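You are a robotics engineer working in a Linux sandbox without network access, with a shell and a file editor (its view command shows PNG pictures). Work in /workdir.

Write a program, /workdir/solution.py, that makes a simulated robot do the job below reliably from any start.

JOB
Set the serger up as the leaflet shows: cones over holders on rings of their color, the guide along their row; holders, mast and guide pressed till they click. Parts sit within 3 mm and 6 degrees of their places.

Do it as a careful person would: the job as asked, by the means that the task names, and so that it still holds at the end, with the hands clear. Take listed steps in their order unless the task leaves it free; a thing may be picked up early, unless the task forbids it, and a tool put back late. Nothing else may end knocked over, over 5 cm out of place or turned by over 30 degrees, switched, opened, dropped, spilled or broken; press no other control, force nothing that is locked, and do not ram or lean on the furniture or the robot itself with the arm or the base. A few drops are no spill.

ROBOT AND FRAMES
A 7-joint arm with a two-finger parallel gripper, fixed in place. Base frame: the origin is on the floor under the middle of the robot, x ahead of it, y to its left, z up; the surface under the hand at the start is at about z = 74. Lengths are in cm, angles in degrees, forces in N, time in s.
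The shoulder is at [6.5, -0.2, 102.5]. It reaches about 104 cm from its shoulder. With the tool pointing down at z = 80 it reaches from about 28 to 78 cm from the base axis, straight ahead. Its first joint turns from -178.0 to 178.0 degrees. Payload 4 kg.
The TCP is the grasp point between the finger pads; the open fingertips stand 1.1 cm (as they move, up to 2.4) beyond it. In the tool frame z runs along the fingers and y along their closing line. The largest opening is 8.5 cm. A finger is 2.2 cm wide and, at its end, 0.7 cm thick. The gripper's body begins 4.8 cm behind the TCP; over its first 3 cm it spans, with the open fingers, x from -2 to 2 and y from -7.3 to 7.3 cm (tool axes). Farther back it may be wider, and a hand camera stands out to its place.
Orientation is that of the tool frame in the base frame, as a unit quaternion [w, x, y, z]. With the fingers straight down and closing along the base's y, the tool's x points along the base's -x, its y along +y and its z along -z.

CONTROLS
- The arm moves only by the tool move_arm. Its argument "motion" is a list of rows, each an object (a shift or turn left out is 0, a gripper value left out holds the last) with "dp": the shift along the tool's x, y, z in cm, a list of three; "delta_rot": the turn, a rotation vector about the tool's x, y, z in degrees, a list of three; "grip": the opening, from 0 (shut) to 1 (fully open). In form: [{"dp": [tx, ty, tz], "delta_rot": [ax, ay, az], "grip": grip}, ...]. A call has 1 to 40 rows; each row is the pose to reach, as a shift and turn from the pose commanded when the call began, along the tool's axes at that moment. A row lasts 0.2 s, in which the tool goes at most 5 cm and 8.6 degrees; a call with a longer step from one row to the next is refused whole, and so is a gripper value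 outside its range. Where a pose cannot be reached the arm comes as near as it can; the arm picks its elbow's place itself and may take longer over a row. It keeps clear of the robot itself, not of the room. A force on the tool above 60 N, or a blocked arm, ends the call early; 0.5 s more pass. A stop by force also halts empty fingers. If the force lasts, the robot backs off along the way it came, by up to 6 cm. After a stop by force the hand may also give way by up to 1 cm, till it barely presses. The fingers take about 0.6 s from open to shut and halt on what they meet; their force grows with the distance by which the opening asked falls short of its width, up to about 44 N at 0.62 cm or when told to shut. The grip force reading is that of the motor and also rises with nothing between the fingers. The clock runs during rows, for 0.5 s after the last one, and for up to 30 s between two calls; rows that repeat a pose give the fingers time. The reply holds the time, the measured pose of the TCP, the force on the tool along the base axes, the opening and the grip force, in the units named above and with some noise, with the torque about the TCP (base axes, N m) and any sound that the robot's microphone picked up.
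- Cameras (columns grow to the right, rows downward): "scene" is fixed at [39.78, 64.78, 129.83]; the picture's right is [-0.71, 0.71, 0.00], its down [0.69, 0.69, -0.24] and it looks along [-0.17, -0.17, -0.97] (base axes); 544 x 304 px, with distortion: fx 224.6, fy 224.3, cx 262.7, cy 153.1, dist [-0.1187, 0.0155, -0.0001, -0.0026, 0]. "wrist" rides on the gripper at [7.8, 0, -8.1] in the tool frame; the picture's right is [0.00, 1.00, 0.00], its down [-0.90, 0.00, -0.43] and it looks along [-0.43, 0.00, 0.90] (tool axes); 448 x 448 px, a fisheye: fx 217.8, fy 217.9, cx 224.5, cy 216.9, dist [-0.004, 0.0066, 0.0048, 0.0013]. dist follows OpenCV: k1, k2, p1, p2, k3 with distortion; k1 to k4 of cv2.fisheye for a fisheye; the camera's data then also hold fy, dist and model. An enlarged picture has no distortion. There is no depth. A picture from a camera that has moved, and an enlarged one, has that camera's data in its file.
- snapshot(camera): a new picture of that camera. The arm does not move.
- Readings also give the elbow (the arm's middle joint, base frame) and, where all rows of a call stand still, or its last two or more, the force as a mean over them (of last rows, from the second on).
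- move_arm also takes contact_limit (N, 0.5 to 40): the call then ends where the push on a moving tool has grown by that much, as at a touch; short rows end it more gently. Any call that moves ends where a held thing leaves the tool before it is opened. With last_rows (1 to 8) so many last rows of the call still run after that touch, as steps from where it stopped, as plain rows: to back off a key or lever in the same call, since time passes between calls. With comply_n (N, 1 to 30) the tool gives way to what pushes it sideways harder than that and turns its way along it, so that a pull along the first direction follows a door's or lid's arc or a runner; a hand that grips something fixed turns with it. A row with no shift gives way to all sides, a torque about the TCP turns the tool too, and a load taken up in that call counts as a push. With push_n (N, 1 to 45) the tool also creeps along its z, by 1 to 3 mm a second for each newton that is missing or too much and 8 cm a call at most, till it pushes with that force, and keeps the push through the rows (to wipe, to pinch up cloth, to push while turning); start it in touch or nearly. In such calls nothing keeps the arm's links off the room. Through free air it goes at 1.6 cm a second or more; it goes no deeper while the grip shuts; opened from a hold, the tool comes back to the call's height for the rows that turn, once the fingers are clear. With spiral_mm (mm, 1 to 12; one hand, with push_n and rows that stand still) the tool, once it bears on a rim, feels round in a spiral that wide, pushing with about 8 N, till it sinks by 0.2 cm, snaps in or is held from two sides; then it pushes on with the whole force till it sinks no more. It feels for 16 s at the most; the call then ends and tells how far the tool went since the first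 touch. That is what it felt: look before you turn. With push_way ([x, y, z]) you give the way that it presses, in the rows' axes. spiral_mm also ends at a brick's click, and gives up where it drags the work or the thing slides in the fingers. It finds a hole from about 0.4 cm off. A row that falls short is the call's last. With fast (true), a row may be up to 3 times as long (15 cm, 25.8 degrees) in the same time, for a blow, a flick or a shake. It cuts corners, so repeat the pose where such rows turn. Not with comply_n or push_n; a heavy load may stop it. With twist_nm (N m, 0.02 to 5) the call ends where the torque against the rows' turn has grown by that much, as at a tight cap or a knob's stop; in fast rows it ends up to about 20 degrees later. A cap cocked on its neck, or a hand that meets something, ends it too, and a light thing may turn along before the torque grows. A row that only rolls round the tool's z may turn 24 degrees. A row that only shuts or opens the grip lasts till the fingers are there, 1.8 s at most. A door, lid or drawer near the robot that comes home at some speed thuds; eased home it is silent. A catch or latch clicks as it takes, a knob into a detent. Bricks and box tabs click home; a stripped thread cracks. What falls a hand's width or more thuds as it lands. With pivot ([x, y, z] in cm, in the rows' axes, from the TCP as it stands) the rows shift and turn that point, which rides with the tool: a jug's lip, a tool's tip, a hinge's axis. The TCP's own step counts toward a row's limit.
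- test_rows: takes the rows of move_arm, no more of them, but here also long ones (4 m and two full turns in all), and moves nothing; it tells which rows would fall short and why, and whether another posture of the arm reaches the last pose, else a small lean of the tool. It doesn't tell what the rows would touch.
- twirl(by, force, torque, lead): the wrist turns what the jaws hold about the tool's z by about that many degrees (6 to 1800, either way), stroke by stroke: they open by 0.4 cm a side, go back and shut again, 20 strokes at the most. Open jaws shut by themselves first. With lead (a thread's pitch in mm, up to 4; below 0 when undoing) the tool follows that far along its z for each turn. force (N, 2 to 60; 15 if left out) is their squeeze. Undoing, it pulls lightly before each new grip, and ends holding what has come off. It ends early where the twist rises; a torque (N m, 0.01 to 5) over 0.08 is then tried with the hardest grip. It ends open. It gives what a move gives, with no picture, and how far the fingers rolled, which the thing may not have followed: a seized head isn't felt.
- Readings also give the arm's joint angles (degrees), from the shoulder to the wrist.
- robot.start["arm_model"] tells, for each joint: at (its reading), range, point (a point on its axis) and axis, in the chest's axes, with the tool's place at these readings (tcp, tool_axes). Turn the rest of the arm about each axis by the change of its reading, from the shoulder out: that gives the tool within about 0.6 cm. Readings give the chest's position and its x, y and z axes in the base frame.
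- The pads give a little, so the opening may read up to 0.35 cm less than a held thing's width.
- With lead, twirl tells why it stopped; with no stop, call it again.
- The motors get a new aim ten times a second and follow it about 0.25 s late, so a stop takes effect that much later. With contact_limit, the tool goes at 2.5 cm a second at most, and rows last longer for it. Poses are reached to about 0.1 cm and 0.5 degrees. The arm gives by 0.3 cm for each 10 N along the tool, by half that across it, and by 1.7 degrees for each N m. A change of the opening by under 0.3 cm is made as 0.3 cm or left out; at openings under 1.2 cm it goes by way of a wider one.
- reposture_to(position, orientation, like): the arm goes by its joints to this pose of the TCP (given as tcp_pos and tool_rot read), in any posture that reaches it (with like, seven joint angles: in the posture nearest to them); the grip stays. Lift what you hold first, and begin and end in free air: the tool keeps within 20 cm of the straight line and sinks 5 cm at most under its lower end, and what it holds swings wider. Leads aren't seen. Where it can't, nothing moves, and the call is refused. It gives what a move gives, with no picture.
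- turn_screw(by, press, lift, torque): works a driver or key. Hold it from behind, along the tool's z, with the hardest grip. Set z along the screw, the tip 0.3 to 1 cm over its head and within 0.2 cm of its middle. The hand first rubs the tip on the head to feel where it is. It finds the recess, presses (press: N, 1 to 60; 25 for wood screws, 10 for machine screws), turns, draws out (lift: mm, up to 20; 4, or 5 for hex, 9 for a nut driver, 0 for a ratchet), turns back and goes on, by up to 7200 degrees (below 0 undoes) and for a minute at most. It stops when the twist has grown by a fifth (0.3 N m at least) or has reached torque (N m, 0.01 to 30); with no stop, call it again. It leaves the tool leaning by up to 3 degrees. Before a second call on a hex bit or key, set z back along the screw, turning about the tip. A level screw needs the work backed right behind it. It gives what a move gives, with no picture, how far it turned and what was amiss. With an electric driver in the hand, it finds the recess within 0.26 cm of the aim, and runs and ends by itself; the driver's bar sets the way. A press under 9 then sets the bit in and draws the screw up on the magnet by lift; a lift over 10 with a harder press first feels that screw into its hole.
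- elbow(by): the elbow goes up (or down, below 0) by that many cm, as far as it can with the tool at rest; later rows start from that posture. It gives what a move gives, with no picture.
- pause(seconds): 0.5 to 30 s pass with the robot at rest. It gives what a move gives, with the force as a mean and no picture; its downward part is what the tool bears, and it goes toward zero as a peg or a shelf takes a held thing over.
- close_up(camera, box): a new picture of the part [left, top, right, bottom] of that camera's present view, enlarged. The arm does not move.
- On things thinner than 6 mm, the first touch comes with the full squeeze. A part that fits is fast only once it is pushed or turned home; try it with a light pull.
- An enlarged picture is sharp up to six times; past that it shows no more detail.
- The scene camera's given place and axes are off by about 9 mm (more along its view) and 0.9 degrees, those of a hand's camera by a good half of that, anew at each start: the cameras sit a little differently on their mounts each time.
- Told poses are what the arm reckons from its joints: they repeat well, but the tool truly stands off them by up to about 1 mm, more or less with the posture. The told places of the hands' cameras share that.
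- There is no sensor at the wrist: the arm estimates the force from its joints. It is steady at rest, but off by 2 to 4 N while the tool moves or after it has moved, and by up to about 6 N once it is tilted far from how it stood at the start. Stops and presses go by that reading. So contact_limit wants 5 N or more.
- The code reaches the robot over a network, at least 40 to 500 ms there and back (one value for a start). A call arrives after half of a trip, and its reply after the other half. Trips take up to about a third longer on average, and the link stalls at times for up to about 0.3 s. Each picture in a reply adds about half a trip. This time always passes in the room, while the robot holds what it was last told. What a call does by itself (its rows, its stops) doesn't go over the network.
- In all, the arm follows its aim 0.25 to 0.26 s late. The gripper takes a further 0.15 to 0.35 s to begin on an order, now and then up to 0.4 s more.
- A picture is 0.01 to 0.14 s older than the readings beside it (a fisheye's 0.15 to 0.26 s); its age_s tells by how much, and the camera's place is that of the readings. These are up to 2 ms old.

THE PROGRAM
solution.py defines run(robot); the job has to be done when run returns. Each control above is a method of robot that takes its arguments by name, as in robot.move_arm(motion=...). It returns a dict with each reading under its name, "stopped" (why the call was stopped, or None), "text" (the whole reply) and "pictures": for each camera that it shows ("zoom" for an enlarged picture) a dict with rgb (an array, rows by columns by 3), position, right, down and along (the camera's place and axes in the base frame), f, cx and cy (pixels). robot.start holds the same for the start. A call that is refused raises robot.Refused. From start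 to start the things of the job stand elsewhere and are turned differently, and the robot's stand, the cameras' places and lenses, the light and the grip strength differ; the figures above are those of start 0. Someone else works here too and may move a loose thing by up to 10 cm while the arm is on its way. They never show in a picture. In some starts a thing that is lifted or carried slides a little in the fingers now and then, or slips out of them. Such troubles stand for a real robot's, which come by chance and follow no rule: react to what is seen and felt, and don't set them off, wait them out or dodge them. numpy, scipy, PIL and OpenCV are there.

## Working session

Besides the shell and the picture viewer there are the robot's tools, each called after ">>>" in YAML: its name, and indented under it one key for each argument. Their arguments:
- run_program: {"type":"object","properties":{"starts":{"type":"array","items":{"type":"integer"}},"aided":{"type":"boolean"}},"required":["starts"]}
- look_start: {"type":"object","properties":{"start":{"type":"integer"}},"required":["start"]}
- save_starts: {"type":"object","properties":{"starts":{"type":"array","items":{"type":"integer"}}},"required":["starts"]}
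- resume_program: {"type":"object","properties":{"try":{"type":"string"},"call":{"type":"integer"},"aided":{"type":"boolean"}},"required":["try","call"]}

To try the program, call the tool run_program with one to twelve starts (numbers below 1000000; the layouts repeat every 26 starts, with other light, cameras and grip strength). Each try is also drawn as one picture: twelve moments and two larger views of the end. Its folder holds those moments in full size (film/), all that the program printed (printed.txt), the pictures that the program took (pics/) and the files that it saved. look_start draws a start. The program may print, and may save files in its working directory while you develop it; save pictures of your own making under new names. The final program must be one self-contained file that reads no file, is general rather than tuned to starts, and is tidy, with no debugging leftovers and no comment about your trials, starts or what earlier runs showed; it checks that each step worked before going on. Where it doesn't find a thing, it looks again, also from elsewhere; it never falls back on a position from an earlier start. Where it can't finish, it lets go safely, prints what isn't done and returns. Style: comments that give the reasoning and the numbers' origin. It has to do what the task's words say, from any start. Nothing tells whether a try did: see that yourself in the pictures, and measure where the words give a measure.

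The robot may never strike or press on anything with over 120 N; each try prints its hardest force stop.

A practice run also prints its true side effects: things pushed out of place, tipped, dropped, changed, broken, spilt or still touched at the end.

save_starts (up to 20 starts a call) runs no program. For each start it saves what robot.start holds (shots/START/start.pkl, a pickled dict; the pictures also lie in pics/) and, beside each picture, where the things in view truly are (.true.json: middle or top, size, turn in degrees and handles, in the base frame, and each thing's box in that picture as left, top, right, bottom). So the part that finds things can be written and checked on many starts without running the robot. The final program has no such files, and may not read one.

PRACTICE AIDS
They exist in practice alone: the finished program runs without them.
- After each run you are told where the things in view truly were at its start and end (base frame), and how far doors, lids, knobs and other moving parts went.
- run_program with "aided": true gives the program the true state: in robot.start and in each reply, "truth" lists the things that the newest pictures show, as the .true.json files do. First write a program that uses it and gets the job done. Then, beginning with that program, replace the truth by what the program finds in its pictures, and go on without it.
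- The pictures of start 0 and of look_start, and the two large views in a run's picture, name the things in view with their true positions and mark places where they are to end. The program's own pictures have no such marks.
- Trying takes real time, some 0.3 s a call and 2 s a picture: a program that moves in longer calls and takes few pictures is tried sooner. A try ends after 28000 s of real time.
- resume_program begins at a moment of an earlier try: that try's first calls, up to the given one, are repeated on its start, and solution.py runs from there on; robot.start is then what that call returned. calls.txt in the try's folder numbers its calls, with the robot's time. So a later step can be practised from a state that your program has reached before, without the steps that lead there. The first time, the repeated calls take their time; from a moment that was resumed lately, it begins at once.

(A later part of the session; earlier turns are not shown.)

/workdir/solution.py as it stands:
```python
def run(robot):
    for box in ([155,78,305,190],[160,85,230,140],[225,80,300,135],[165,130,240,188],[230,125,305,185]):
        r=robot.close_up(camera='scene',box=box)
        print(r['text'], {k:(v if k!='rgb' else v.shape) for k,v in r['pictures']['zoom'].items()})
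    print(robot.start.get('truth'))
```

View /tmp/a.png

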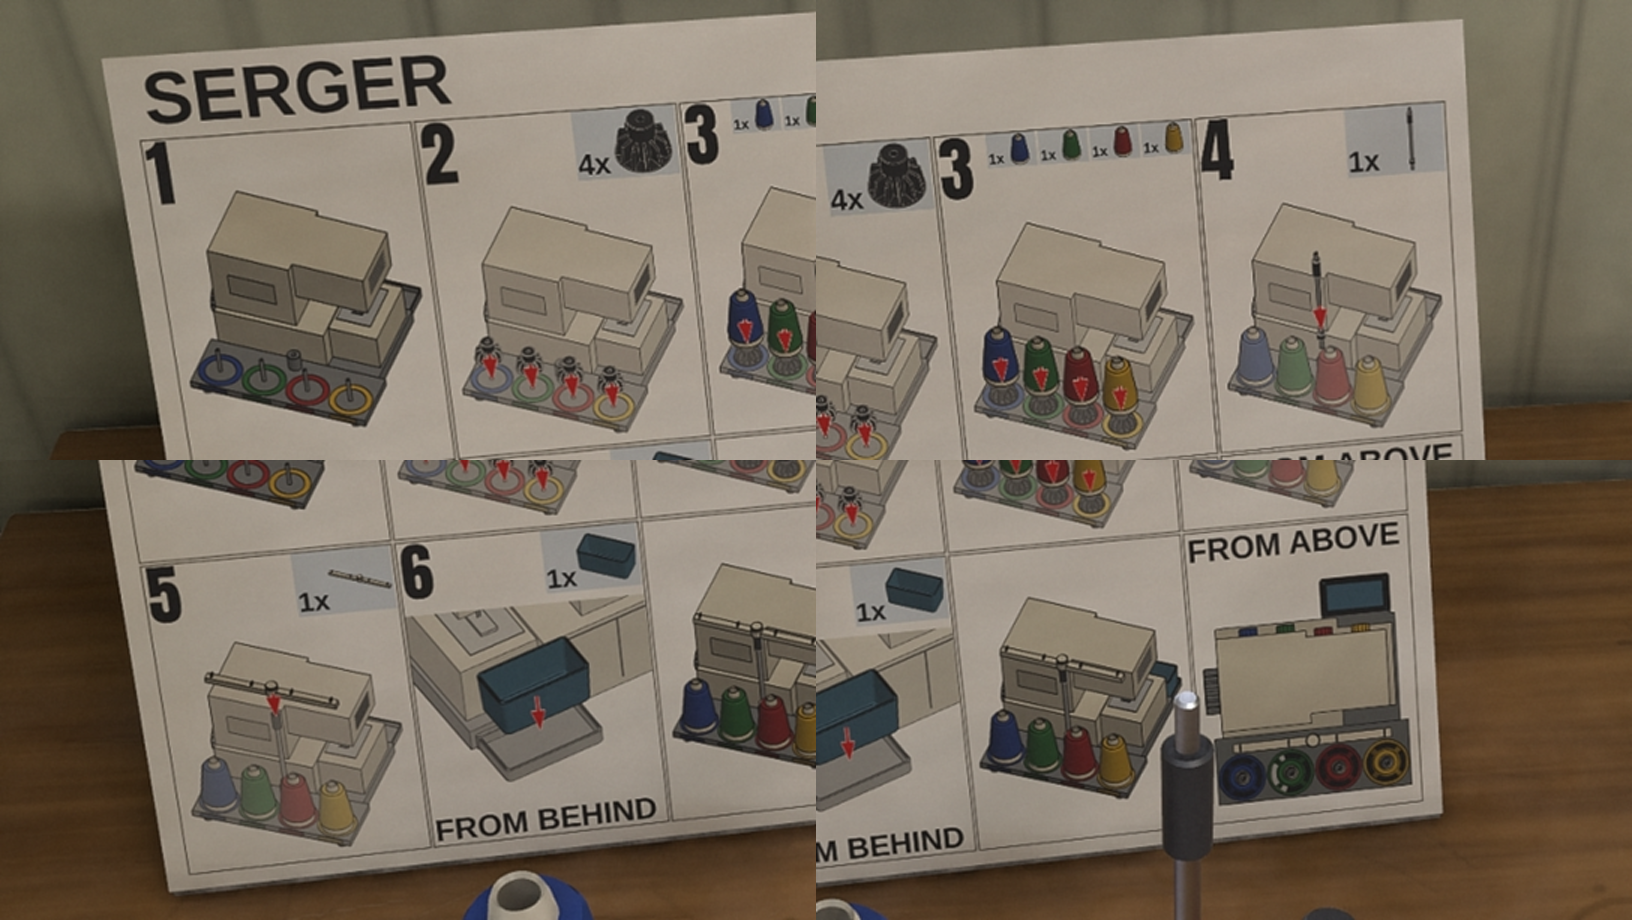

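View /workdir/runs/003_start5/film.png

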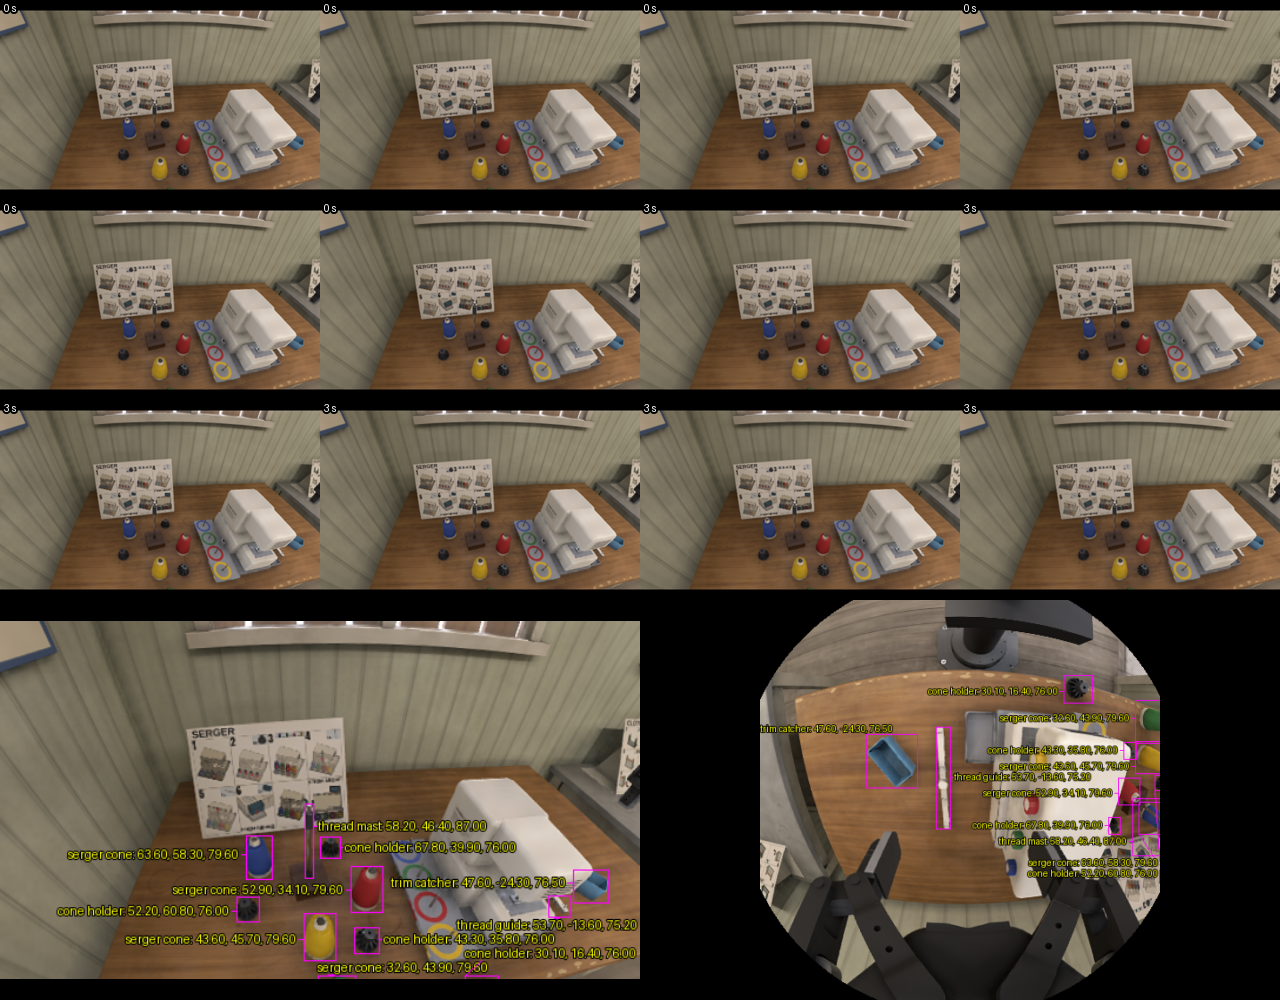

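```bash
cd /workdir && mkdir -p dev && cat > dev/lib0.py <<'E'
import numpy as np, cv2, pickle, time
from scipy.spatial.transform import Rotation as Rot
DOWN=np.diag([-1.,1,-1])
def Rz(a): return Rot.from_euler('z',a,degrees=True).as_matrix()
def Ry(a): return Rot.from_euler('y',a,degrees=True).as_matrix()
def q2R(q): return Rot.from_quat([q[1],q[2],q[3],q[0]]).as_matrix()
def down(yaw,pitch=0): return Rz(yaw)@Ry(-pitch)@DOWN
class Arm:
    def __init__(s,robot):
        s.r=robot; s.last=robot.start
        s.p=np.array(robot.start['tcp_pos'],float); s.R=q2R(robot.start['tool_rot']); s.log=[]
    def rows(s,p,R,step=4.5,turn=8,grip=None,hold=0):
        d=s.R.T@(np.array(p)-s.p); rv=Rot.from_matrix(s.R.T@R).as_rotvec(degrees=True)
        n=max(1,int(np.ceil(max(np.linalg.norm(d)/step,np.linalg.norm(rv)/turn))))
        rows=[dict(dp=(d*i/n).tolist(),delta_rot=(rv*i/n).tolist()) for i in list(range(1,n+1))+[n]*hold]
        if grip is not None:
            for r in rows: r['grip']=grip
        return rows
    def go(s,p=None,R=None,step=4.5,turn=8,grip=None,hold=0,**kw):
        p=s.p if p is None else np.array(p,float); R=s.R if R is None else R
        t=time.time()
        r=s.r.move_arm(motion=s.rows(p,R,step,turn,grip,hold),**kw)
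        s.last=r; s.p=p; s.R=R
        if r['stopped'] or 'push_n' in kw or 'comply_n' in kw:
            s.p=np.array(r['tcp_pos']); s.R=q2R(r['tool_rot'])
        print('go',np.round(p,2),kw,'%.1fs'%(time.time()-t),'|',r['text'].replace('\n','; ').split('; elbow')[0],'|',r['stopped'],[ (k,v) for k,v in r.items() if k not in s.r.start and k!='pictures'])
        return r
    def snap(s,cam='wrist',box=None,tag=''):
        t=time.time()
        r=s.r.snapshot(camera=cam) if box is None else s.r.close_up(camera=cam,box=box)
        p=dict(list(r['pictures'].values())[0]); p['tcp']=s.last['tcp_pos']; p['rot']=s.last['tool_rot']; p['tag']=tag; p['truth']=r.get('truth')
        p['rgb']=np.array(p['rgb'])
        print('snap',tag,'%.1fs'%(time.time()-t),p['rgb'].shape,p['f'],p['cx'],p['cy'],list(r.keys()))
        s.log.append(p); return p
    def save(s): pickle.dump(s.log,open('log.pkl','wb'))
E
cat dev/lib0.py > solution.py; cat >> solution.py <<'E'
def run(robot):
    a=Arm(robot)
    r=a.go([45,-9,118]); print(r['text'],list(r['pictures']))
    a.go([45,15,118]); a.snap(tag='top')
    a.go([45,40,118]); a.snap(tag='left'); a.snap(box=[74,20,374,320],tag='left')
    a.go([48,28,110],down(-80)); a.snap(tag='rings'); a.snap(box=[124,40,324,240])
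    a.go([48,28,95],down(-80)); a.snap(tag='rings');a.snap(box=[124,80,324,280]);a.snap(box=[184,150,264,230])
    a.save()
E
python3 - <<'E'
import json,numpy as np
for i in range(26):
    t=json.load(open(f'/workdir/shots/{i}/pics/000_scene.true.json'))['things']
    print(i,' '.join('%s(%.0f,%.0f)'%(x['name'].split()[1][:3],*x['centre'][:2])+('@%d'%x['yaw'] if x['name'] in('thread guide','trim catcher') else '') for x in t))
S=set()
for i in range(26):
    t=json.load(open(f'/workdir/shots/{i}/pics/000_scene.true.json'))['things']
    for x in t: S.add((x['name'],tuple(x['size']),tuple(x['foot_top_z']),x['tilt']))
for s in sorted(S): print(s)
E
```

```text
0 con(9,78) con(10,64) con(11,46) con(18,56) cat(66,28)@20 hol(-2,66) hol(22,45) hol(52,58) hol(30,53) mas(25,70) gui(69,9)@33 blo(25,70)
1 con(40,24) con(68,36) con(42,43) con(54,36) cat(53,-51)@37 hol(46,10) hol(52,20) hol(61,11) hol(71,10) mas(63,24) gui(50,-35)@0
2 con(92,6) con(71,14) con(58,1) con(80,9) cat(39,-54)@-152 hol(53,-8) hol(58,13) hol(62,-14) hol(78,-9) mas(74,-0) gui(45,-45)@142
3 con(12,42) con(6,79) con(26,62) con(0,70) cat(70,19)@-90 hol(6,56) hol(0,50) hol(-11,69) hol(17,52) mas(15,70) gui(54,21)@-137
4 con(49,46) con(36,51) con(36,41) con(64,53) cat(46,-22)@130 hol(52,26) hol(38,24) hol(54,37) hol(66,30) mas(64,42) gui(62,-22)@112
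5 con(44,46) con(53,34) con(33,44) con(64,58) cat(48,-24)@-144 hol(43,36) hol(30,16) hol(52,61) hol(68,40) mas(58,46) gui(54,-14)@2
6 con(42,59) con(42,27) con(67,45) con(43,48) cat(40,-32)@33 hol(55,23) hol(33,40) hol(67,26) hol(64,36) mas(51,37) gui(65,-20)@1 blo(51,37)
7 con(58,53) con(34,45) con(48,43) con(41,35) cat(39,-32)@-129 hol(34,24) hol(47,27) hol(51,18) hol(60,19) mas(58,32) gui(50,-22)@12 blo(58,32)
8 con(63,-2) con(87,-6) con(65,-19) con(78,3) cat(25,-59)@39 hol(71,12) hol(55,-10) hol(70,-27) hol(72,-7) mas(83,-15) gui(31,-50)@142
9 con(62,59) con(52,34) con(48,46) con(46,56) cat(56,-34)@-66 hol(38,27) hol(71,26) hol(47,23) hol(61,29) mas(60,44)
10 con(29,57) con(15,52) con(22,44) con(23,63) cat(71,-3)@-33 hol(46,60) hol(39,44) hol(5,60) hol(19,78) mas(32,71) gui(68,17)@-119
11 con(20,54) con(8,49) con(47,55) con(13,59) cat(57,5)@39 hol(-3,58) hol(21,27) hol(30,48) hol(37,61) mas(23,71) gui(67,24)@119 blo(23,71)
12 con(52,43) con(40,61) con(57,67) con(64,35) hol(40,48) hol(50,35) hol(44,27) hol(77,20) mas(59,55) gui(53,-20)@148
13 con(46,26) con(37,50) con(62,58) con(49,45) cat(48,-26)@-51 hol(41,35) hol(32,39) hol(58,25) hol(66,30) mas(64,44)
14 con(39,-14) con(82,12) con(66,4) con(74,-3) cat(32,-63)@11 hol(57,-6) hol(57,-18) hol(92,-8) hol(70,-28) mas(76,-17) gui(51,-58)@173 blo(76,-17)
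15 con(46,38) con(38,42) con(36,28) con(52,52) cat(66,-28)@73 hol(71,24) hol(48,64) hol(71,15) hol(47,27) mas(60,41) gui(68,-12)@-169 blo(60,41)
16 con(42,29) con(38,46) con(62,21) con(51,44) cat(40,-42)@40 hol(56,31) hol(41,16) hol(51,13) hol(63,46) mas(69,30) gui(68,-28)@155
17 con(4,57) con(-6,62) con(6,44) con(-3,49) cat(54,11)@-37 hol(10,37) hol(14,51) hol(17,60) hol(26,66) mas(13,76) gui(49,24)@31 blo(13,76)
18 con(18,62) con(-4,66) con(17,43) con(8,74) cat(64,-2)@155 hol(6,48) hol(24,51) hol(17,29) hol(36,56) mas(24,74) gui(58,19)@-132
19 con(75,-14) con(50,-3) con(63,2) con(74,11) cat(20,-50)@172 hol(62,15) hol(55,10) hol(72,-1) hol(62,-11) mas(83,-6) gui(46,-47)@-46
20 con(23,65) con(22,47) con(40,42) con(13,52) cat(68,-8)@-111 hol(38,14) hol(32,36) hol(25,29) hol(46,53) mas(36,57) gui(73,15)@67
21 con(64,-18) con(54,5) con(41,-14) con(72,-12) cat(6,-66)@109 hol(57,-45) hol(28,-20) hol(43,-25) hol(57,-28) mas(69,-27) gui(12,-56)@140 blo(69,-27)
22 con(50,35) con(48,63) con(70,30) con(37,31) cat(69,-25)@30 hol(59,43) hol(47,47) hol(58,27) hol(71,40) mas(64,54) gui(61,-12)@-3
23 con(36,40) con(50,34) con(38,10) con(48,20) cat(54,-52)@147 hol(47,8) hol(70,-1) hol(54,4) hol(59,14) mas(69,15) gui(43,-48)@91 blo(69,15)
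24 con(58,9) con(68,13) con(82,-3) con(77,7) cat(25,-58)@-150 hol(54,0) hol(42,-5) hol(63,-6) hol(75,-21) mas(88,-10) gui(36,-50)@-68
25 con(36,40) con(56,48) con(57,26) con(41,25) cat(58,-39)@-115 hol(46,34) hol(51,15) hol(34,7) hol(67,15) mas(68,35) gui(49,-28)@14
('cone holder', (4.9, 4.9, 4.0), (74.0, 78.0), 0)
('mast block', (8.0, 8.0, 3.4), (74.0, 77.4), 0)
('serger cone', (6.4, 6.1, 11.2), (74.0, 85.2), 0)
('thread guide', (25.0, 2.2, 2.5), (74.0, 76.5), 0)
('thread mast', (1.6, 1.6, 24.4), (74.8, 99.2), 0)
('trim catcher', (10.0, 5.2, 5.0), (74.0, 79.0), 0)
```

>>> run_program:
  starts: [5]
  aided: true

```text
start 5: the program ran to its end; ended at 14 s after 13 calls; force stops 0; side effects: none; picture: runs/004_start5/film.png
truly, at the start (base frame, cm): serger cone middle [43.6, 45.7, 79.6], turned -133.0 degrees; serger cone middle [52.9, 34.1, 79.6], turned -110.0 degrees; serger cone middle [32.6, 43.9, 79.6], turned 130.0 degrees; serger cone middle [63.6, 58.3, 79.6], turned 103.0 degrees; trim catcher middle [47.6, -24.3, 76.5], turned -144.0 degrees; cone holder middle [43.3, 35.8, 76.0], turned 160.0 degrees; cone holder middle [30.1, 16.4, 76.0], turned -26.0 degrees; cone holder middle [52.2, 60.8, 76.0], turned 129.0 degrees; cone holder middle [67.8, 39.9, 76.0], turned 42.0 degrees; thread mast middle [58.2, 46.4, 87.0], turned -81.0 degrees; thread guide middle [53.7, -13.6, 75.2], turned 2.0 degrees
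truly, at the end (base frame, cm): serger cone middle [43.6, 45.7, 79.6], turned -133.0 degrees; serger cone middle [52.9, 34.1, 79.6], turned -110.0 degrees; serger cone middle [32.6, 43.9, 79.6], turned 130.0 degrees; serger cone middle [63.6, 58.3, 79.6], turned 103.0 degrees; trim catcher middle [47.6, -24.3, 76.5], turned -144.0 degrees; cone holder middle [43.3, 35.8, 76.0], turned 160.0 degrees; cone holder middle [30.1, 16.4, 76.0], turned -26.0 degrees; cone holder middle [52.2, 60.8, 76.0], turned 129.0 degrees; cone holder middle [67.8, 39.9, 76.0], turned 42.0 degrees; thread mast middle [58.2, 46.4, 87.0], turned -81.0 degrees; thread guide middle [53.7, -13.6, 75.2], turned 2.0 degrees; mast block middle [58.2, 46.4, 75.7], turned -81.0 degrees
.0, -0.001, 1.0, -0.002]; ft_force: [-0.2, -3.2, 1.6]; ft_torque: [0.58, -0.02, 0.14]; grip_width: 8.52; finger_force: 0.0; joint angles: [65.4, 26.1, 79.4, 65.9, -26.7, 107.0, -175.4] | None [("joints allow a turn about the tool's z of", [10.0, -360.0])]
snap top 0.7s (448, 448, 3) 217.8 224.5 216.9 ['stopped', 'text', 'taken', 'truth', 'pictures']
go [ 45.  40. 118.] {} 0.7s | time_s: 6.1; tcp_pos: [44.98, 23.2, 117.87]; tool_rot: [0.002, -0.002, 1.0, 0.0]; ft_force: [-0.6, -2.0, 1.0]; ft_torque: [0.21, -0.19, -0.03]; grip_width: 8.52; finger_force: 0.1; joint angles: [69.0, 39.3, 96.5, 58.7, -45.2, 117.4, -175.4] | None [('out of reach, approached as far as the arm can', 'row 3 (row 3: joint 6, 7 at its end (1 is at the shoulder); short by 4.3 cm and 0.0 degrees)'), ("joints allow a turn about the tool's z of", [0.0, -360.0])]
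snap left 0.8s (448, 448, 3) 217.8 224.5 216.9 ['stopped', 'text', 'taken', 'truth', 'pictures']
snap left 0.7s (448, 448, 3) 180.6 225.0 314.6 ['stopped', 'text', '0.83 times; it has an f, cx and cy of its own', 'truth', 'pictures']
go [ 48.  28. 110.] {} 0.5s | time_s: 8.5; tcp_pos: [45.03, 22.86, 117.64]; tool_rot: [0.002, 0.012, 1.0, 0.0]; ft_force: [0.3, -2.5, -0.2]; ft_torque: [0.26, -0.04, 0.01]; grip_width: 8.52; finger_force: 0.1; joint angles: [69.1, 40.0, 98.2, 59.6, -46.0, 117.7, -175.5] | None [('out of reach, approached as far as the arm can', 'row 1 (row 1: joint 6, 7 at its end (1 is at the shoulder); short by 0.9 cm and 6.0 degrees)'), ("joints allow a turn about the tool's z of", [0.0, -360.0])]
snap rings 0.6s (448, 448, 3) 217.8 224.5 216.9 ['stopped', 'text', 'taken', 'truth', 'pictures']
snap  0.6s (448, 448, 3) 341.0 225.2 402.5 ['stopped', 'text', '1.57 times; it has an f, cx and cy of its own', 'truth', 'pictures']
go [48. 28. 95.] {} 0.8s | time_s: 11.6; tcp_pos: [45.12, 22.92, 102.55]; tool_rot: [0.004, 0.011, 1.0, 0.001]; ft_force: [-0.6, -2.0, 1.2]; ft_torque: [0.38, 0.06, 0.1]; grip_width: 8.52; finger_force: 0.1; joint angles: [76.5, 48.9, 97.4, 86.6, -49.2, 97.4, -165.5] | None [("joints allow a turn about the tool's z of", [20.0, -360.0])]
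snap rings 0.7s (448, 448, 3) 217.8 224.5 216.9 ['stopped', 'text', 'taken', 'truth', 'pictures']
snap  0.6s (448, 448, 3) 386.0 225.2 315.0 ['stopped', 'text', '1.77 times; it has an f, cx and cy of its own', 'truth', 'pictures']
snap  0.6s (448, 448, 3) 1166.3 226.6 375.7 ['stopped', 'text', '5.35 times; it has an f, cx and cy of its own', 'truth', 'pictures']
```

```bash
cd /workdir && head -c 2500 runs/004_start5/printed.txt; ls runs/004_start5/pics; cat runs/004_start5/calls.txt; python3 - <<'E'
import pickle
for i in range(26):
    s=pickle.load(open(f'/workdir/shots/{i}/start.pkl','rb'))
    p=s['pictures']['wrist']
    print(i,s['tcp_pos'],s['joint angles'],s['elbow'],p['f'],p['fy'],p['cx'],p['cy'],p['dist'],(p['position']-s['tcp_pos']).round(2),p['along'])
E
```

```text
go [ 45.  -9. 118.] {} 0.5s | time_s: 1.3; tcp_pos: [44.97, -9.05, 118.05]; tool_rot: [0.001, -0.001, 1.0, 0.0]; ft_force: [0.4, -0.4, 1.2]; ft_torque: [0.23, -0.03, 0.1]; grip_width: 8.52; finger_force: 0.0; joint angles: [0.7, 12.3, 19.2, 68.3, -4.1, 100.0, -162.6] | None [("joints allow a turn about the tool's z of", [10.0, -350.0])]
time_s: 1.3
tcp_pos: [44.97, -9.05, 118.05]
tool_rot: [0.001, -0.001, 1.0, 0.0]
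ft_force: [0.4, -0.4, 1.2]
ft_torque: [0.23, -0.03, 0.1]
grip_width: 8.52
finger_force: 0.0
joint angles: [0.7, 12.3, 19.2, 68.3, -4.1, 100.0, -162.6]
elbow: [15.21, -0.47, 143.51]
joints allow a turn about the tool's z of: [10.0, -350.0]
chest position: [0.01, 0.0, 102.46]
chest axes: [[1.0, 0.0, 0.0], [0.0, 1.0, 0.0], [0.0, 0.0, 1.0]] []
go [ 45.  15. 118.] {} 0.9s | time_s: 3.9; tcp_pos: [45.02, 15.07, 118.0]; tool_rot: [0.0, -0.001, 1.0, -0.002]; ft_force: [-0.2, -3.2, 1.6]; ft_torque: [0.58, -0.02, 0.14]; grip_width: 8.52; finger_force: 0.0; joint angles: [65.4, 26.1, 79.4, 65.9, -26.7, 107.0, -175.4] | None [("joints allow a turn about the tool's z of", [10.0, -360.0])]
snap top 0.7s (448, 448, 3) 217.8 224.5 216.9 ['stopped', 'text', 'taken', 'truth', 'pictures']
go [ 45.  40. 118.] {} 0.7s | time_s: 6.1; tcp_pos: [44.98, 23.2, 117.87]; tool_rot: [0.002, -0.002, 1.0, 0.0]; ft_force: [-0.6, -2.0, 1.0]; ft_torque: [0.21, -0.19, -0.03]; grip_width: 8.52; finger_force: 0.1; joint angles: [69.0, 39.3, 96.5, 58.7, -45.2, 117.4, -175.4] | None [('out of reach, approached as far as the arm can', 'row 3 (row 3: joint 6, 7 at its end (1 is at the shoulder); short by 4.3 cm and 0.0 degrees)'), ("joints allow a turn about the tool's z of", [0.0, -360.0])]
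snap left 0.8s (448, 448, 3) 217.8 224.5 216.9 ['stopped', 'text', 'taken', 'truth', 'pictures']
snap left 0.7s (448, 448, 3) 180.6 225.0 314.6 ['stopped', 'text', '0.83 times; it has an f, cx and cy of its own', 'truth', 'pictures']
go [ 48.  28. 110.] {} 0.5s | time_s: 8.5; tcp_pos: [45.03, 22.86, 117.64]; tool_rot: [0.002, 0.012, 1.0, 0.0]; ft_force: [0.3, -2.5, -0.2]; ft_torque: [0.26, -0.04, 0.01]; grip_width: 8.52; finger_force: 0.1; joint angles: [69.1, 40.0, 98.2, 59.6, -46.0, 117.7, -175.5] | None [('out of reach, approached as far as the arm can', 'row 1 (row 1: joint 6, 7 at its end (1 is at the shoulder); short by 0.9 cm and 6.0 degrees)'), ("joints allow a turn about the tool's z of", [0.0, -360.0])]
snap rings 0.6s (448, 448, 3) 217.8 224.5 216.9 ['stopped', 'text', 'taken', 'truth', '000_scene.json
000_scene.png
000_wrist.json
000_wrist.png
003_wrist.json
003_wrist.png
006_wrist.json
006_wrist.png
007_zoom.json
007_zoom.png
009_wrist.json
009_wrist.png
010_zoom.json
010_zoom.png
013_wrist.json
013_wrist.png
014_zoom.json
014_zoom.png
015_zoom.json
015_zoom.png
1 1.3 s move_arm
2 3.9 s move_arm
3 4.3 s snapshot
4 6.1 s move_arm
5 6.5 s snapshot
6 7.2 s close_up
7 8.5 s move_arm
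8 9.0 s snapshot
9 9.7 s close_up
10 11.6 s move_arm
11 12.0 s snapshot
12 12.7 s close_up
13 13.3 s close_up
0 [22.59, 40.07, 102.54] [66.4, 18.4, -1.3, 88.2, 0.4, 73.5, 112.2] [11.82, 11.89, 142.41] 217.8 217.9 224.5 216.9 [-0.004   0.0066  0.0048  0.0013] [-7.86 -0.02  8.06] [ 4.298e-01 -3.000e-04 -9.030e-01]
1 [44.83, -10.36, 104.84] [14.3, 14.7, 38.2, 91.8, -9.3, 76.7, -154.8] [16.89, 2.09, 143.11] 217.8 217.9 224.5 216.9 [-0.004   0.0066  0.0048  0.0013] [-7.72 -0.01  8.1 ] [ 4.309e-01  5.000e-04 -9.024e-01]
2 [27.73, -36.69, 108.44] [-56.8, 15.7, 3.7, 80.9, -1.0, 83.6, -119.5] [11.79, -9.9, 143.0] 217.8 217.9 224.5 216.9 [-0.004   0.0066  0.0048  0.0013] [-7.69 -0.02  8.14] [ 4.293e-01  5.000e-04 -9.031e-01]
3 [44.84, 10.32, 112.1] [-30.7, 26.2, -73.7, 77.6, 25.1, 94.1, 140.7] [21.0, -10.01, 140.51] 217.8 217.9 224.5 216.9 [-0.004   0.0066  0.0048  0.0013] [-7.69 -0.04  8.12] [ 0.4304  0.0011 -0.9026]
4 [45.94, 2.19, 104.48] [-40.4, 24.3, -63.5, 90.2, 22.1, 79.2, 154.7] [18.22, -11.49, 141.09] 217.8 217.9 224.5 216.9 [-0.004   0.0066  0.0048  0.0013] [-7.7   0.    8.13] [ 0.4304 -0.0027 -0.9026]
5 [44.99, -9.4, 107.29] [0.6, 12.5, 18.4, 87.6, -4.0, 80.5, -161.9] [15.29, -0.5, 143.48] 217.8 217.9 224.5 216.9 [-0.004   0.0066  0.0048  0.0013] [-7.7  -0.04  8.16] [ 0.429   0.0022 -0.9033]
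6 [45.59, 5.89, 106.12] [-35.2, 23.7, -63.9, 87.7, 21.3, 81.9, 150.4] [18.89, -10.2, 141.19] 217.8 217.9 224.5 216.9 [-0.004   0.0066  0.0048  0.0013] [-7.68 -0.02  8.12] [ 0.4299  0.0025 -0.9029]
7 [27.26, 37.33, 103.74] [57.9, 17.5, -3.1, 87.2, 1.0, 75.4, 119.0] [13.09, 10.39, 142.6] 217.8 217.9 224.5 216.9 [-0.004   0.0066  0.0048  0.0013] [-7.71 -0.03  8.14] [ 4.312e-01  3.000e-04 -9.023e-01]
8 [43.59, -8.48, 110.22] [15.1, 10.4, 34.8, 86.1, -6.0, 85.3, -160.3] [13.9, 1.5, 143.78] 217.8 217.9 224.5 216.9 [-0.004   0.0066  0.0048  0.0013] [-7.72 -0.03  8.12] [ 4.306e-01 -1.000e-04 -9.025e-01]
9 [42.03, 9.52, 106.92] [-38.5, 24.7, -77.7, 91.1, 24.3, 83.8, 139.2] [18.7, -11.42, 140.99] 217.8 217.9 224.5 216.9 [-0.004   0.0066  0.0048  0.0013] [-7.73 -0.01  8.09] [ 4.324e-01 -2.000e-04 -9.017e-01]
10 [22.48, 30.17, 110.68] [61.0, 4.2, -0.1, 91.0, 0.0, 84.9, 118.9] [7.99, 2.39, 144.41] 217.8 217.9 224.5 216.9 [-0.004   0.0066  0.0048  0.0013] [-7.69 -0.03  8.13] [ 4.306e-01  2.000e-04 -9.025e-01]
11 [21.91, 40.46, 106.44] [68.3, 17.2, -0.1, 82.4, 0.0, 80.3, 111.6] [11.11, 11.4, 142.7] 217.8 217.9 224.5 216.9 [-0.004   0.0066  0.0048  0.0013] [-7.7  -0.03  8.14] [ 4.323e-01 -3.000e-04 -9.017e-01]
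12 [38.52, 25.06, 112.2] [33.0, 13.4, -5.9, 77.1, 1.4, 89.5, 141.3] [14.4, 4.78, 143.41] 217.8 217.9 224.5 216.9 [-0.004   0.0066  0.0048  0.0013] [-7.69 -0.04  8.15] [ 4.296e-01 -4.000e-04 -9.031e-01]
13 [23.85, 39.35, 105.74] [65.4, 17.1, 0.0, 84.0, 0.0, 79.0, 114.6] [11.6, 10.99, 142.7] 217.8 217.9 224.5 216.9 [-0.004   0.0066  0.0048  0.0013] [-7.67 -0.03  8.14] [ 4.315e-01 -3.000e-04 -9.022e-01]
14 [44.78, -30.83, 103.83] [-25.4, 26.6, 21.8, 74.5, -9.7, 80.6, -133.3] [23.0, -8.69, 139.99] 217.8 217.9 224.5 216.9 [-0.004   0.0066  0.0048  0.0013] [-7.72 -0.03  8.15] [ 4.309e-01  1.000e-04 -9.024e-01]
15 [42.2, 18.16, 102.48] [-1.9, 18.7, -38.4, 92.4, 12.0, 73.1, 141.6] [19.13, -1.12, 142.51] 217.8 217.9 224.5 216.9 [-0.004   0.0066  0.0048  0.0013] [-7.68 -0.04  8.16] [ 4.294e-01  9.000e-04 -9.031e-01]
16 [44.18, -12.82, 109.89] [0.0, 12.4, 24.3, 83.4, -5.1, 85.1, -155.8] [15.29, -0.62, 143.5] 217.8 217.9 224.5 216.9 [-0.004   0.0066  0.0048  0.0013] [-7.71 -0.02  8.13] [ 4.305e-01  2.000e-04 -9.026e-01]
17 [10.31, 44.5, 101.35] [82.9, 20.7, -2.0, 87.1, 0.8, 72.3, 94.9] [8.4, 14.61, 141.9] 217.8 217.9 224.5 216.9 [-0.004   0.0066  0.0048  0.0013] [-7.71  0.    8.14] [ 0.4311 -0.0013 -0.9024]
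18 [27.77, 36.65, 109.83] [59.2, 15.5, 0.2, 78.6, -0.1, 85.8, 121.0] [12.22, 9.39, 143.0] 217.8 217.9 224.5 216.9 [-0.004   0.0066  0.0048  0.0013] [-7.69 -0.04  8.14] [ 0.4312 -0.     -0.9022]
19 [33.86, -34.25, 104.98] [-49.5, 18.4, 2.1, 83.5, -0.6, 78.0, -128.4] [14.2, -10.5, 142.41] 217.8 217.9 224.5 216.9 [-0.004   0.0066  0.0048  0.0013] [-7.7   0.01  8.14] [ 0.4324 -0.0026 -0.9018]
20 [45.79, -1.42, 112.16] [51.8, 34.3, 98.9, 81.4, -34.7, 101.9, -139.3] [22.01, 18.3, 136.91] 217.8 217.9 224.5 216.9 [-0.004   0.0066  0.0048  0.0013] [-7.73 -0.01  8.11] [ 4.328e-01  1.000e-04 -9.015e-01]
21 [42.53, -11.89, 106.36] [15.6, 11.9, 42.3, 92.5, -8.2, 78.8, -152.2] [15.0, 1.81, 143.59] 217.8 217.9 224.5 216.9 [-0.004   0.0066  0.0048  0.0013] [-7.69 -0.06  8.16] [ 0.4297  0.0015 -0.903 ]
22 [36.94, 30.18, 104.11] [38.5, 17.9, -7.8, 86.1, 2.5, 76.2, 133.5] [16.42, 7.62, 142.5] 217.8 217.9 224.5 216.9 [-0.004   0.0066  0.0048  0.0013] [-7.71 -0.02  8.14] [ 4.298e-01 -6.000e-04 -9.029e-01]
23 [46.04, 1.0, 105.52] [-47.2, 44.0, -96.1, 88.6, 44.1, 95.0, 133.7] [24.7, -22.0, 133.19] 217.8 217.9 224.5 216.9 [-0.004   0.0066  0.0048  0.0013] [-7.72 -0.02  8.07] [ 4.330e-01  5.000e-04 -9.014e-01]
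24 [45.96, 0.61, 102.63] [-47.2, 48.7, -98.2, 92.7, 48.2, 94.3, 129.8] [26.29, -23.79, 130.71] 217.8 217.9 224.5 216.9 [-0.004   0.0066  0.0048  0.0013] [-7.69 -0.03  8.13] [ 0.4316  0.0016 -0.9021]
25 [45.98, -2.17, 108.48] [124.4, -43.0, 78.8, 87.1, 42.8, 99.7, 139.3] [22.8, -22.7, 133.72] 217.8 217.9 224.5 216.9 [-0.004   0.0066  0.0048  0.0013] [-7.71 -0.01  8.11] [ 4.315e-01 -2.000e-04 -9.021e-01]
```

```bash
cd /workdir && cat > dev/mont.py <<'E'
import sys,cv2,numpy as np
out=sys.argv[1]; cols=int(sys.argv[2]); sz=int(sys.argv[3]); fs=sys.argv[4:]
ims=[]
for f in fs:
    im=cv2.imread(f); s=sz/max(im.shape[:2]); im=cv2.resize(im,None,fx=s,fy=s,interpolation=cv2.INTER_CUBIC if s>1 else cv2.INTER_AREA)
    cv2.putText(im,f.split('/')[-1][:-4],(4,16),0,.5,(0,255,255),1); ims.append(im)
H=max(i.shape[0] for i in ims); W=max(i.shape[1] for i in ims)
ims=[cv2.copyMakeBorder(i,0,H-i.shape[0],0,W-i.shape[1],0) for i in ims]
while len(ims)%cols: ims.append(ims[0]*0)
cv2.imwrite(out,np.vstack([np.hstack(ims[r:r+cols]) for r in range(0,len(ims),cols)]))
E
python3 dev/mont.py /tmp/a.png 3 560 runs/004_start5/pics/0{03,06,07,13,14,15}*.png
```

```text
(no output)
```

View /tmp/a.png

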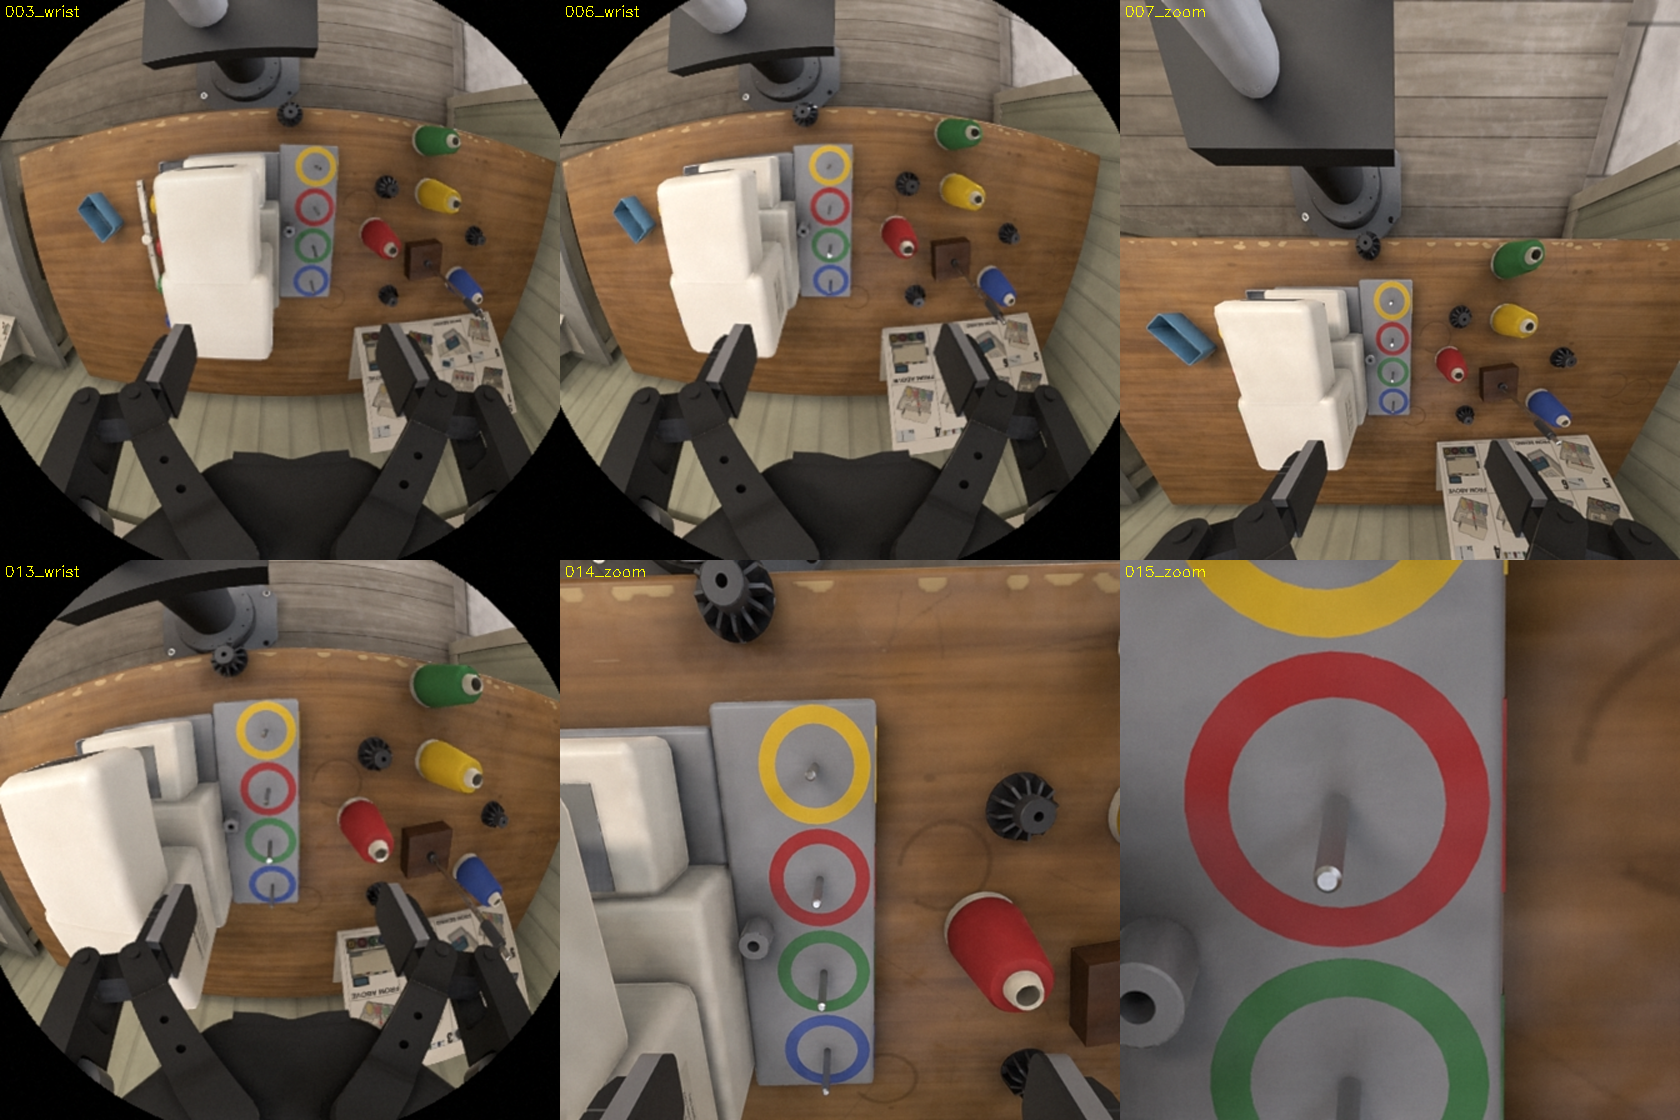

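```bash
cd /workdir && cat >> dev/lib0.py <<'E'
def tool(h,t=0):
    # heading h of tool x (camera side); t = lean of the fingers toward h
    return Rz(h)@Ry(-t)@np.diag([1.,-1,-1])
CAMP=np.array([7.75,0,-8.1]); CAMR=np.array([[0,1,0],[-0.903,0,-0.43],[-0.43,0,0.903]])
def fish(pc):
    pc=np.atleast_2d(pc); r=np.hypot(pc[:,0],pc[:,1]); th=np.arctan2(r,pc[:,2]); k=[-0.004,0.0066,0.0048,0.0013]
    td=th*(1+k[0]*th**2+k[1]*th**4+k[2]*th**6+k[3]*th**8)
    return np.c_[217.8*td*pc[:,0]/np.maximum(r,1e-9)+224.5,217.9*td*pc[:,1]/np.maximum(r,1e-9)+216.9]
def zoom(a,P,rad,tag):
    c=a.p+a.R@CAMP; pc=CAMR@a.R.T@(np.array(P)-c); u=fish(pc)[0]; h=max(37,218*np.arctan(rad/np.linalg.norm(pc)))
    b=np.clip([u[0]-h,u[1]-h,u[0]+h,u[1]+h],0,447)
    return a.snap(box=[int(x) for x in b],tag=tag)
def look(a,cam,h,t):
    R=tool(h,t); r=a.go(np.array(cam)-R@CAMP,R,hold=1)
    if np.linalg.norm(np.array(r['tcp_pos'])-a.p)>1: a.save(); raise RuntimeError('short')
def home(a,robot,az=20):
    a.go([a.p[0],a.p[1],118])
    R=tool(az,20); p=np.array([6+42*np.cos(np.radians(az)),42*np.sin(np.radians(az)),116]); q=Rot.from_matrix(R).as_quat()
    r=robot.reposture_to(position=p.tolist(),orientation=[q[3],q[0],q[1],q[2]],like=[az,10,0,80,0,70,0]); print(r['text']); a.p=p;a.R=R;a.last=r
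E
cat dev/lib0.py > solution.py; cat >> solution.py <<'E'
def run(robot):
    a=Arm(robot); home(a,robot)
    a.snap(tag='home'); a.snap('scene')
    C=np.array([50,23,76.])
    for cam,h,t in [((48,28,118),20,25),((40,35,118),-60,35),((55,33,116),-110,20),((42,26,116),10,35),((52,24,116),100,20),((58,28,116),170,25),((48,28,118),90,15)]:
        look(a,cam,h,t); a.snap(tag='ringsF'); zoom(a,C,17,'rings'); zoom(a,C+[-7,0,0],8,'rings'); zoom(a,C+[7,0,0],8,'rings'); zoom(a,C+[0,-5,2],5,'socket'); zoom(a,[52,5,90],22,'body')
        zoom(a,[43.3,35.8,76],4,'holder'); zoom(a,[52.9,34.1,80],7,'cone'); zoom(a,[58.2,46.4,96],4,'mast')
    a.snap('scene'); a.snap('scene',box=[300,0,544,200])
    for cam,h,t in [((45,-10,120),0,25),((40,-25,114),50,35),((58,-22,114),130,25),((42,-14,112),0,25),((50,-14,114),-90,15)]:
        look(a,cam,h,t); a.snap(tag='frontF'); zoom(a,[52,5,88],22,'body'); zoom(a,[43,-8,75],7,'tray'); zoom(a,[47.6,-24.3,76.5],7,'catcher'); zoom(a,[53.7,-13.6,75.2],13,'guide'); zoom(a,[53.7,-13.6,75.2],4,'guide')
    a.save()
E
```

```text
(no output)
```

>>> run_program:
  starts: [5]
  aided: true

```text
start 5: the program crashed; ended at 31 s after 25 calls; force stops 0; side effects: none; picture: runs/005_start5/film.png
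truly, at the start (base frame, cm): serger cone middle [43.6, 45.7, 79.6], turned -133.0 degrees; serger cone middle [52.9, 34.1, 79.6], turned -110.0 degrees; serger cone middle [32.6, 43.9, 79.6], turned 130.0 degrees; serger cone middle [63.6, 58.3, 79.6], turned 103.0 degrees; trim catcher middle [47.6, -24.3, 76.5], turned -144.0 degrees; cone holder middle [43.3, 35.8, 76.0], turned 160.0 degrees; cone holder middle [30.1, 16.4, 76.0], turned -26.0 degrees; cone holder middle [52.2, 60.8, 76.0], turned 129.0 degrees; cone holder middle [67.8, 39.9, 76.0], turned 42.0 degrees; thread mast middle [58.2, 46.4, 87.0], turned -81.0 degrees; thread guide middle [53.7, -13.6, 75.2], turned 2.0 degrees
truly, at the end (base frame, cm): serger cone middle [43.6, 45.7, 79.6], turned -133.0 degrees; serger cone middle [52.9, 34.1, 79.6], turned -110.0 degrees; serger cone middle [32.6, 43.9, 79.6], turned 130.0 degrees; serger cone middle [63.6, 58.3, 79.6], turned 103.0 degrees; trim catcher middle [47.6, -24.3, 76.5], turned -144.0 degrees; cone holder middle [43.3, 35.8, 76.0], turned 160.0 degrees; cone holder middle [30.1, 16.4, 76.0], turned -26.0 degrees; cone holder middle [52.2, 60.8, 76.0], turned 129.0 degrees; cone holder middle [67.8, 39.9, 76.0], turned 42.0 degrees; thread mast middle [58.2, 46.4, 87.0], turned -81.0 degrees; thread guide middle [53.7, -13.6, 75.2], turned 2.0 degrees; mast block middle [58.2, 46.4, 75.7], turned -81.0 degrees
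[("joints allow a turn about the tool's z of", [110.0, -310.0])]
snap ringsF 0.8s (448, 448, 3) 217.8 224.5 216.9 ['stopped', 'text', 'taken', 'truth', 'pictures']
snap rings 0.6s (448, 448, 3) 523.0 266.0 347.1 ['stopped', 'text', '2.40 times; it has an f, cx and cy of its own', 'truth', 'pictures']
snap rings 0.6s (448, 448, 3) 1179.0 128.3 364.5 ['stopped', 'text', '5.41 times; it has an f, cx and cy of its own', 'truth', 'pictures']
snap rings 0.6s (448, 448, 3) 1148.7 467.4 548.0 ['stopped', 'text', '5.27 times; it has an f, cx and cy of its own', 'truth', 'pictures']
snap socket 0.6s (448, 448, 3) 1175.3 232.8 593.9 ['stopped', 'text', '5.40 times; it has an f, cx and cy of its own', 'truth', 'pictures']
snap body 0.6s (448, 448, 3) 163.9 96.3 351.3 ['stopped', 'text', '0.75 times; it has an f, cx and cy of its own', 'truth', 'pictures']
snap holder 0.6s (448, 448, 3) 1250.7 331.0 34.5 ['stopped', 'text', '5.74 times; it has an f, cx and cy of its own', 'truth', 'pictures']
snap cone 0.6s (448, 448, 3) 1153.9 562.0 255.7 ['stopped', 'text', '5.30 times; it has an f, cx and cy of its own', 'truth', 'pictures']
snap mast 0.6s (448, 448, 3) 591.3 859.6 81.7 ['stopped', 'text', '2.71 times; it has an f, cx and cy of its own', 'truth', 'pictures']
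go [ 56.54  37.24 105.74] {} 0.8s | time_s: 31.2; tcp_pos: [48.01, 36.86, 106.35]; tool_rot: [0.145, 0.711, -0.663, 0.185]; ft_force: [-0.7, -1.8, 0.7]; ft_torque: [0.32, -0.03, 0.26]; grip_width: 8.52; finger_force: 0.2; joint angles: [56.9, 53.4, 24.3, 25.9, 4.3, 117.5, -123.8] | None [('out of reach, approached as far as the arm can', 'row 4 (row 4: joint 6 at its end (1 is at the shoulder); short by 1.1 cm and 3.0 degrees)'), ("joints allow a turn about the tool's z of", [50.0, -300.0])]
Traceback (most recent call last):
  File "solution.py", line 60, in run
    look(a,cam,h,t); a.snap(tag='ringsF'); zoom(a,C,17,'rings'); zoom(a,C+[-7,0,0],8,'rings'); zoom(a,C+[7,0,0],8,'rings'); zoom(a,C+[0,-5,2],5,'socket'); zoom(a,[52,5,90],22,'body')
    ~~~~^^^^^^^^^^^
  File "solution.py", line 50, in look
    if np.linalg.norm(np.array(r['tcp_pos'])-a.p)>1: a.save(); raise RuntimeError('short')
                                                               ^^^^^^^^^^^^^^^^^^^^^^^^^^^
RuntimeError: short
```

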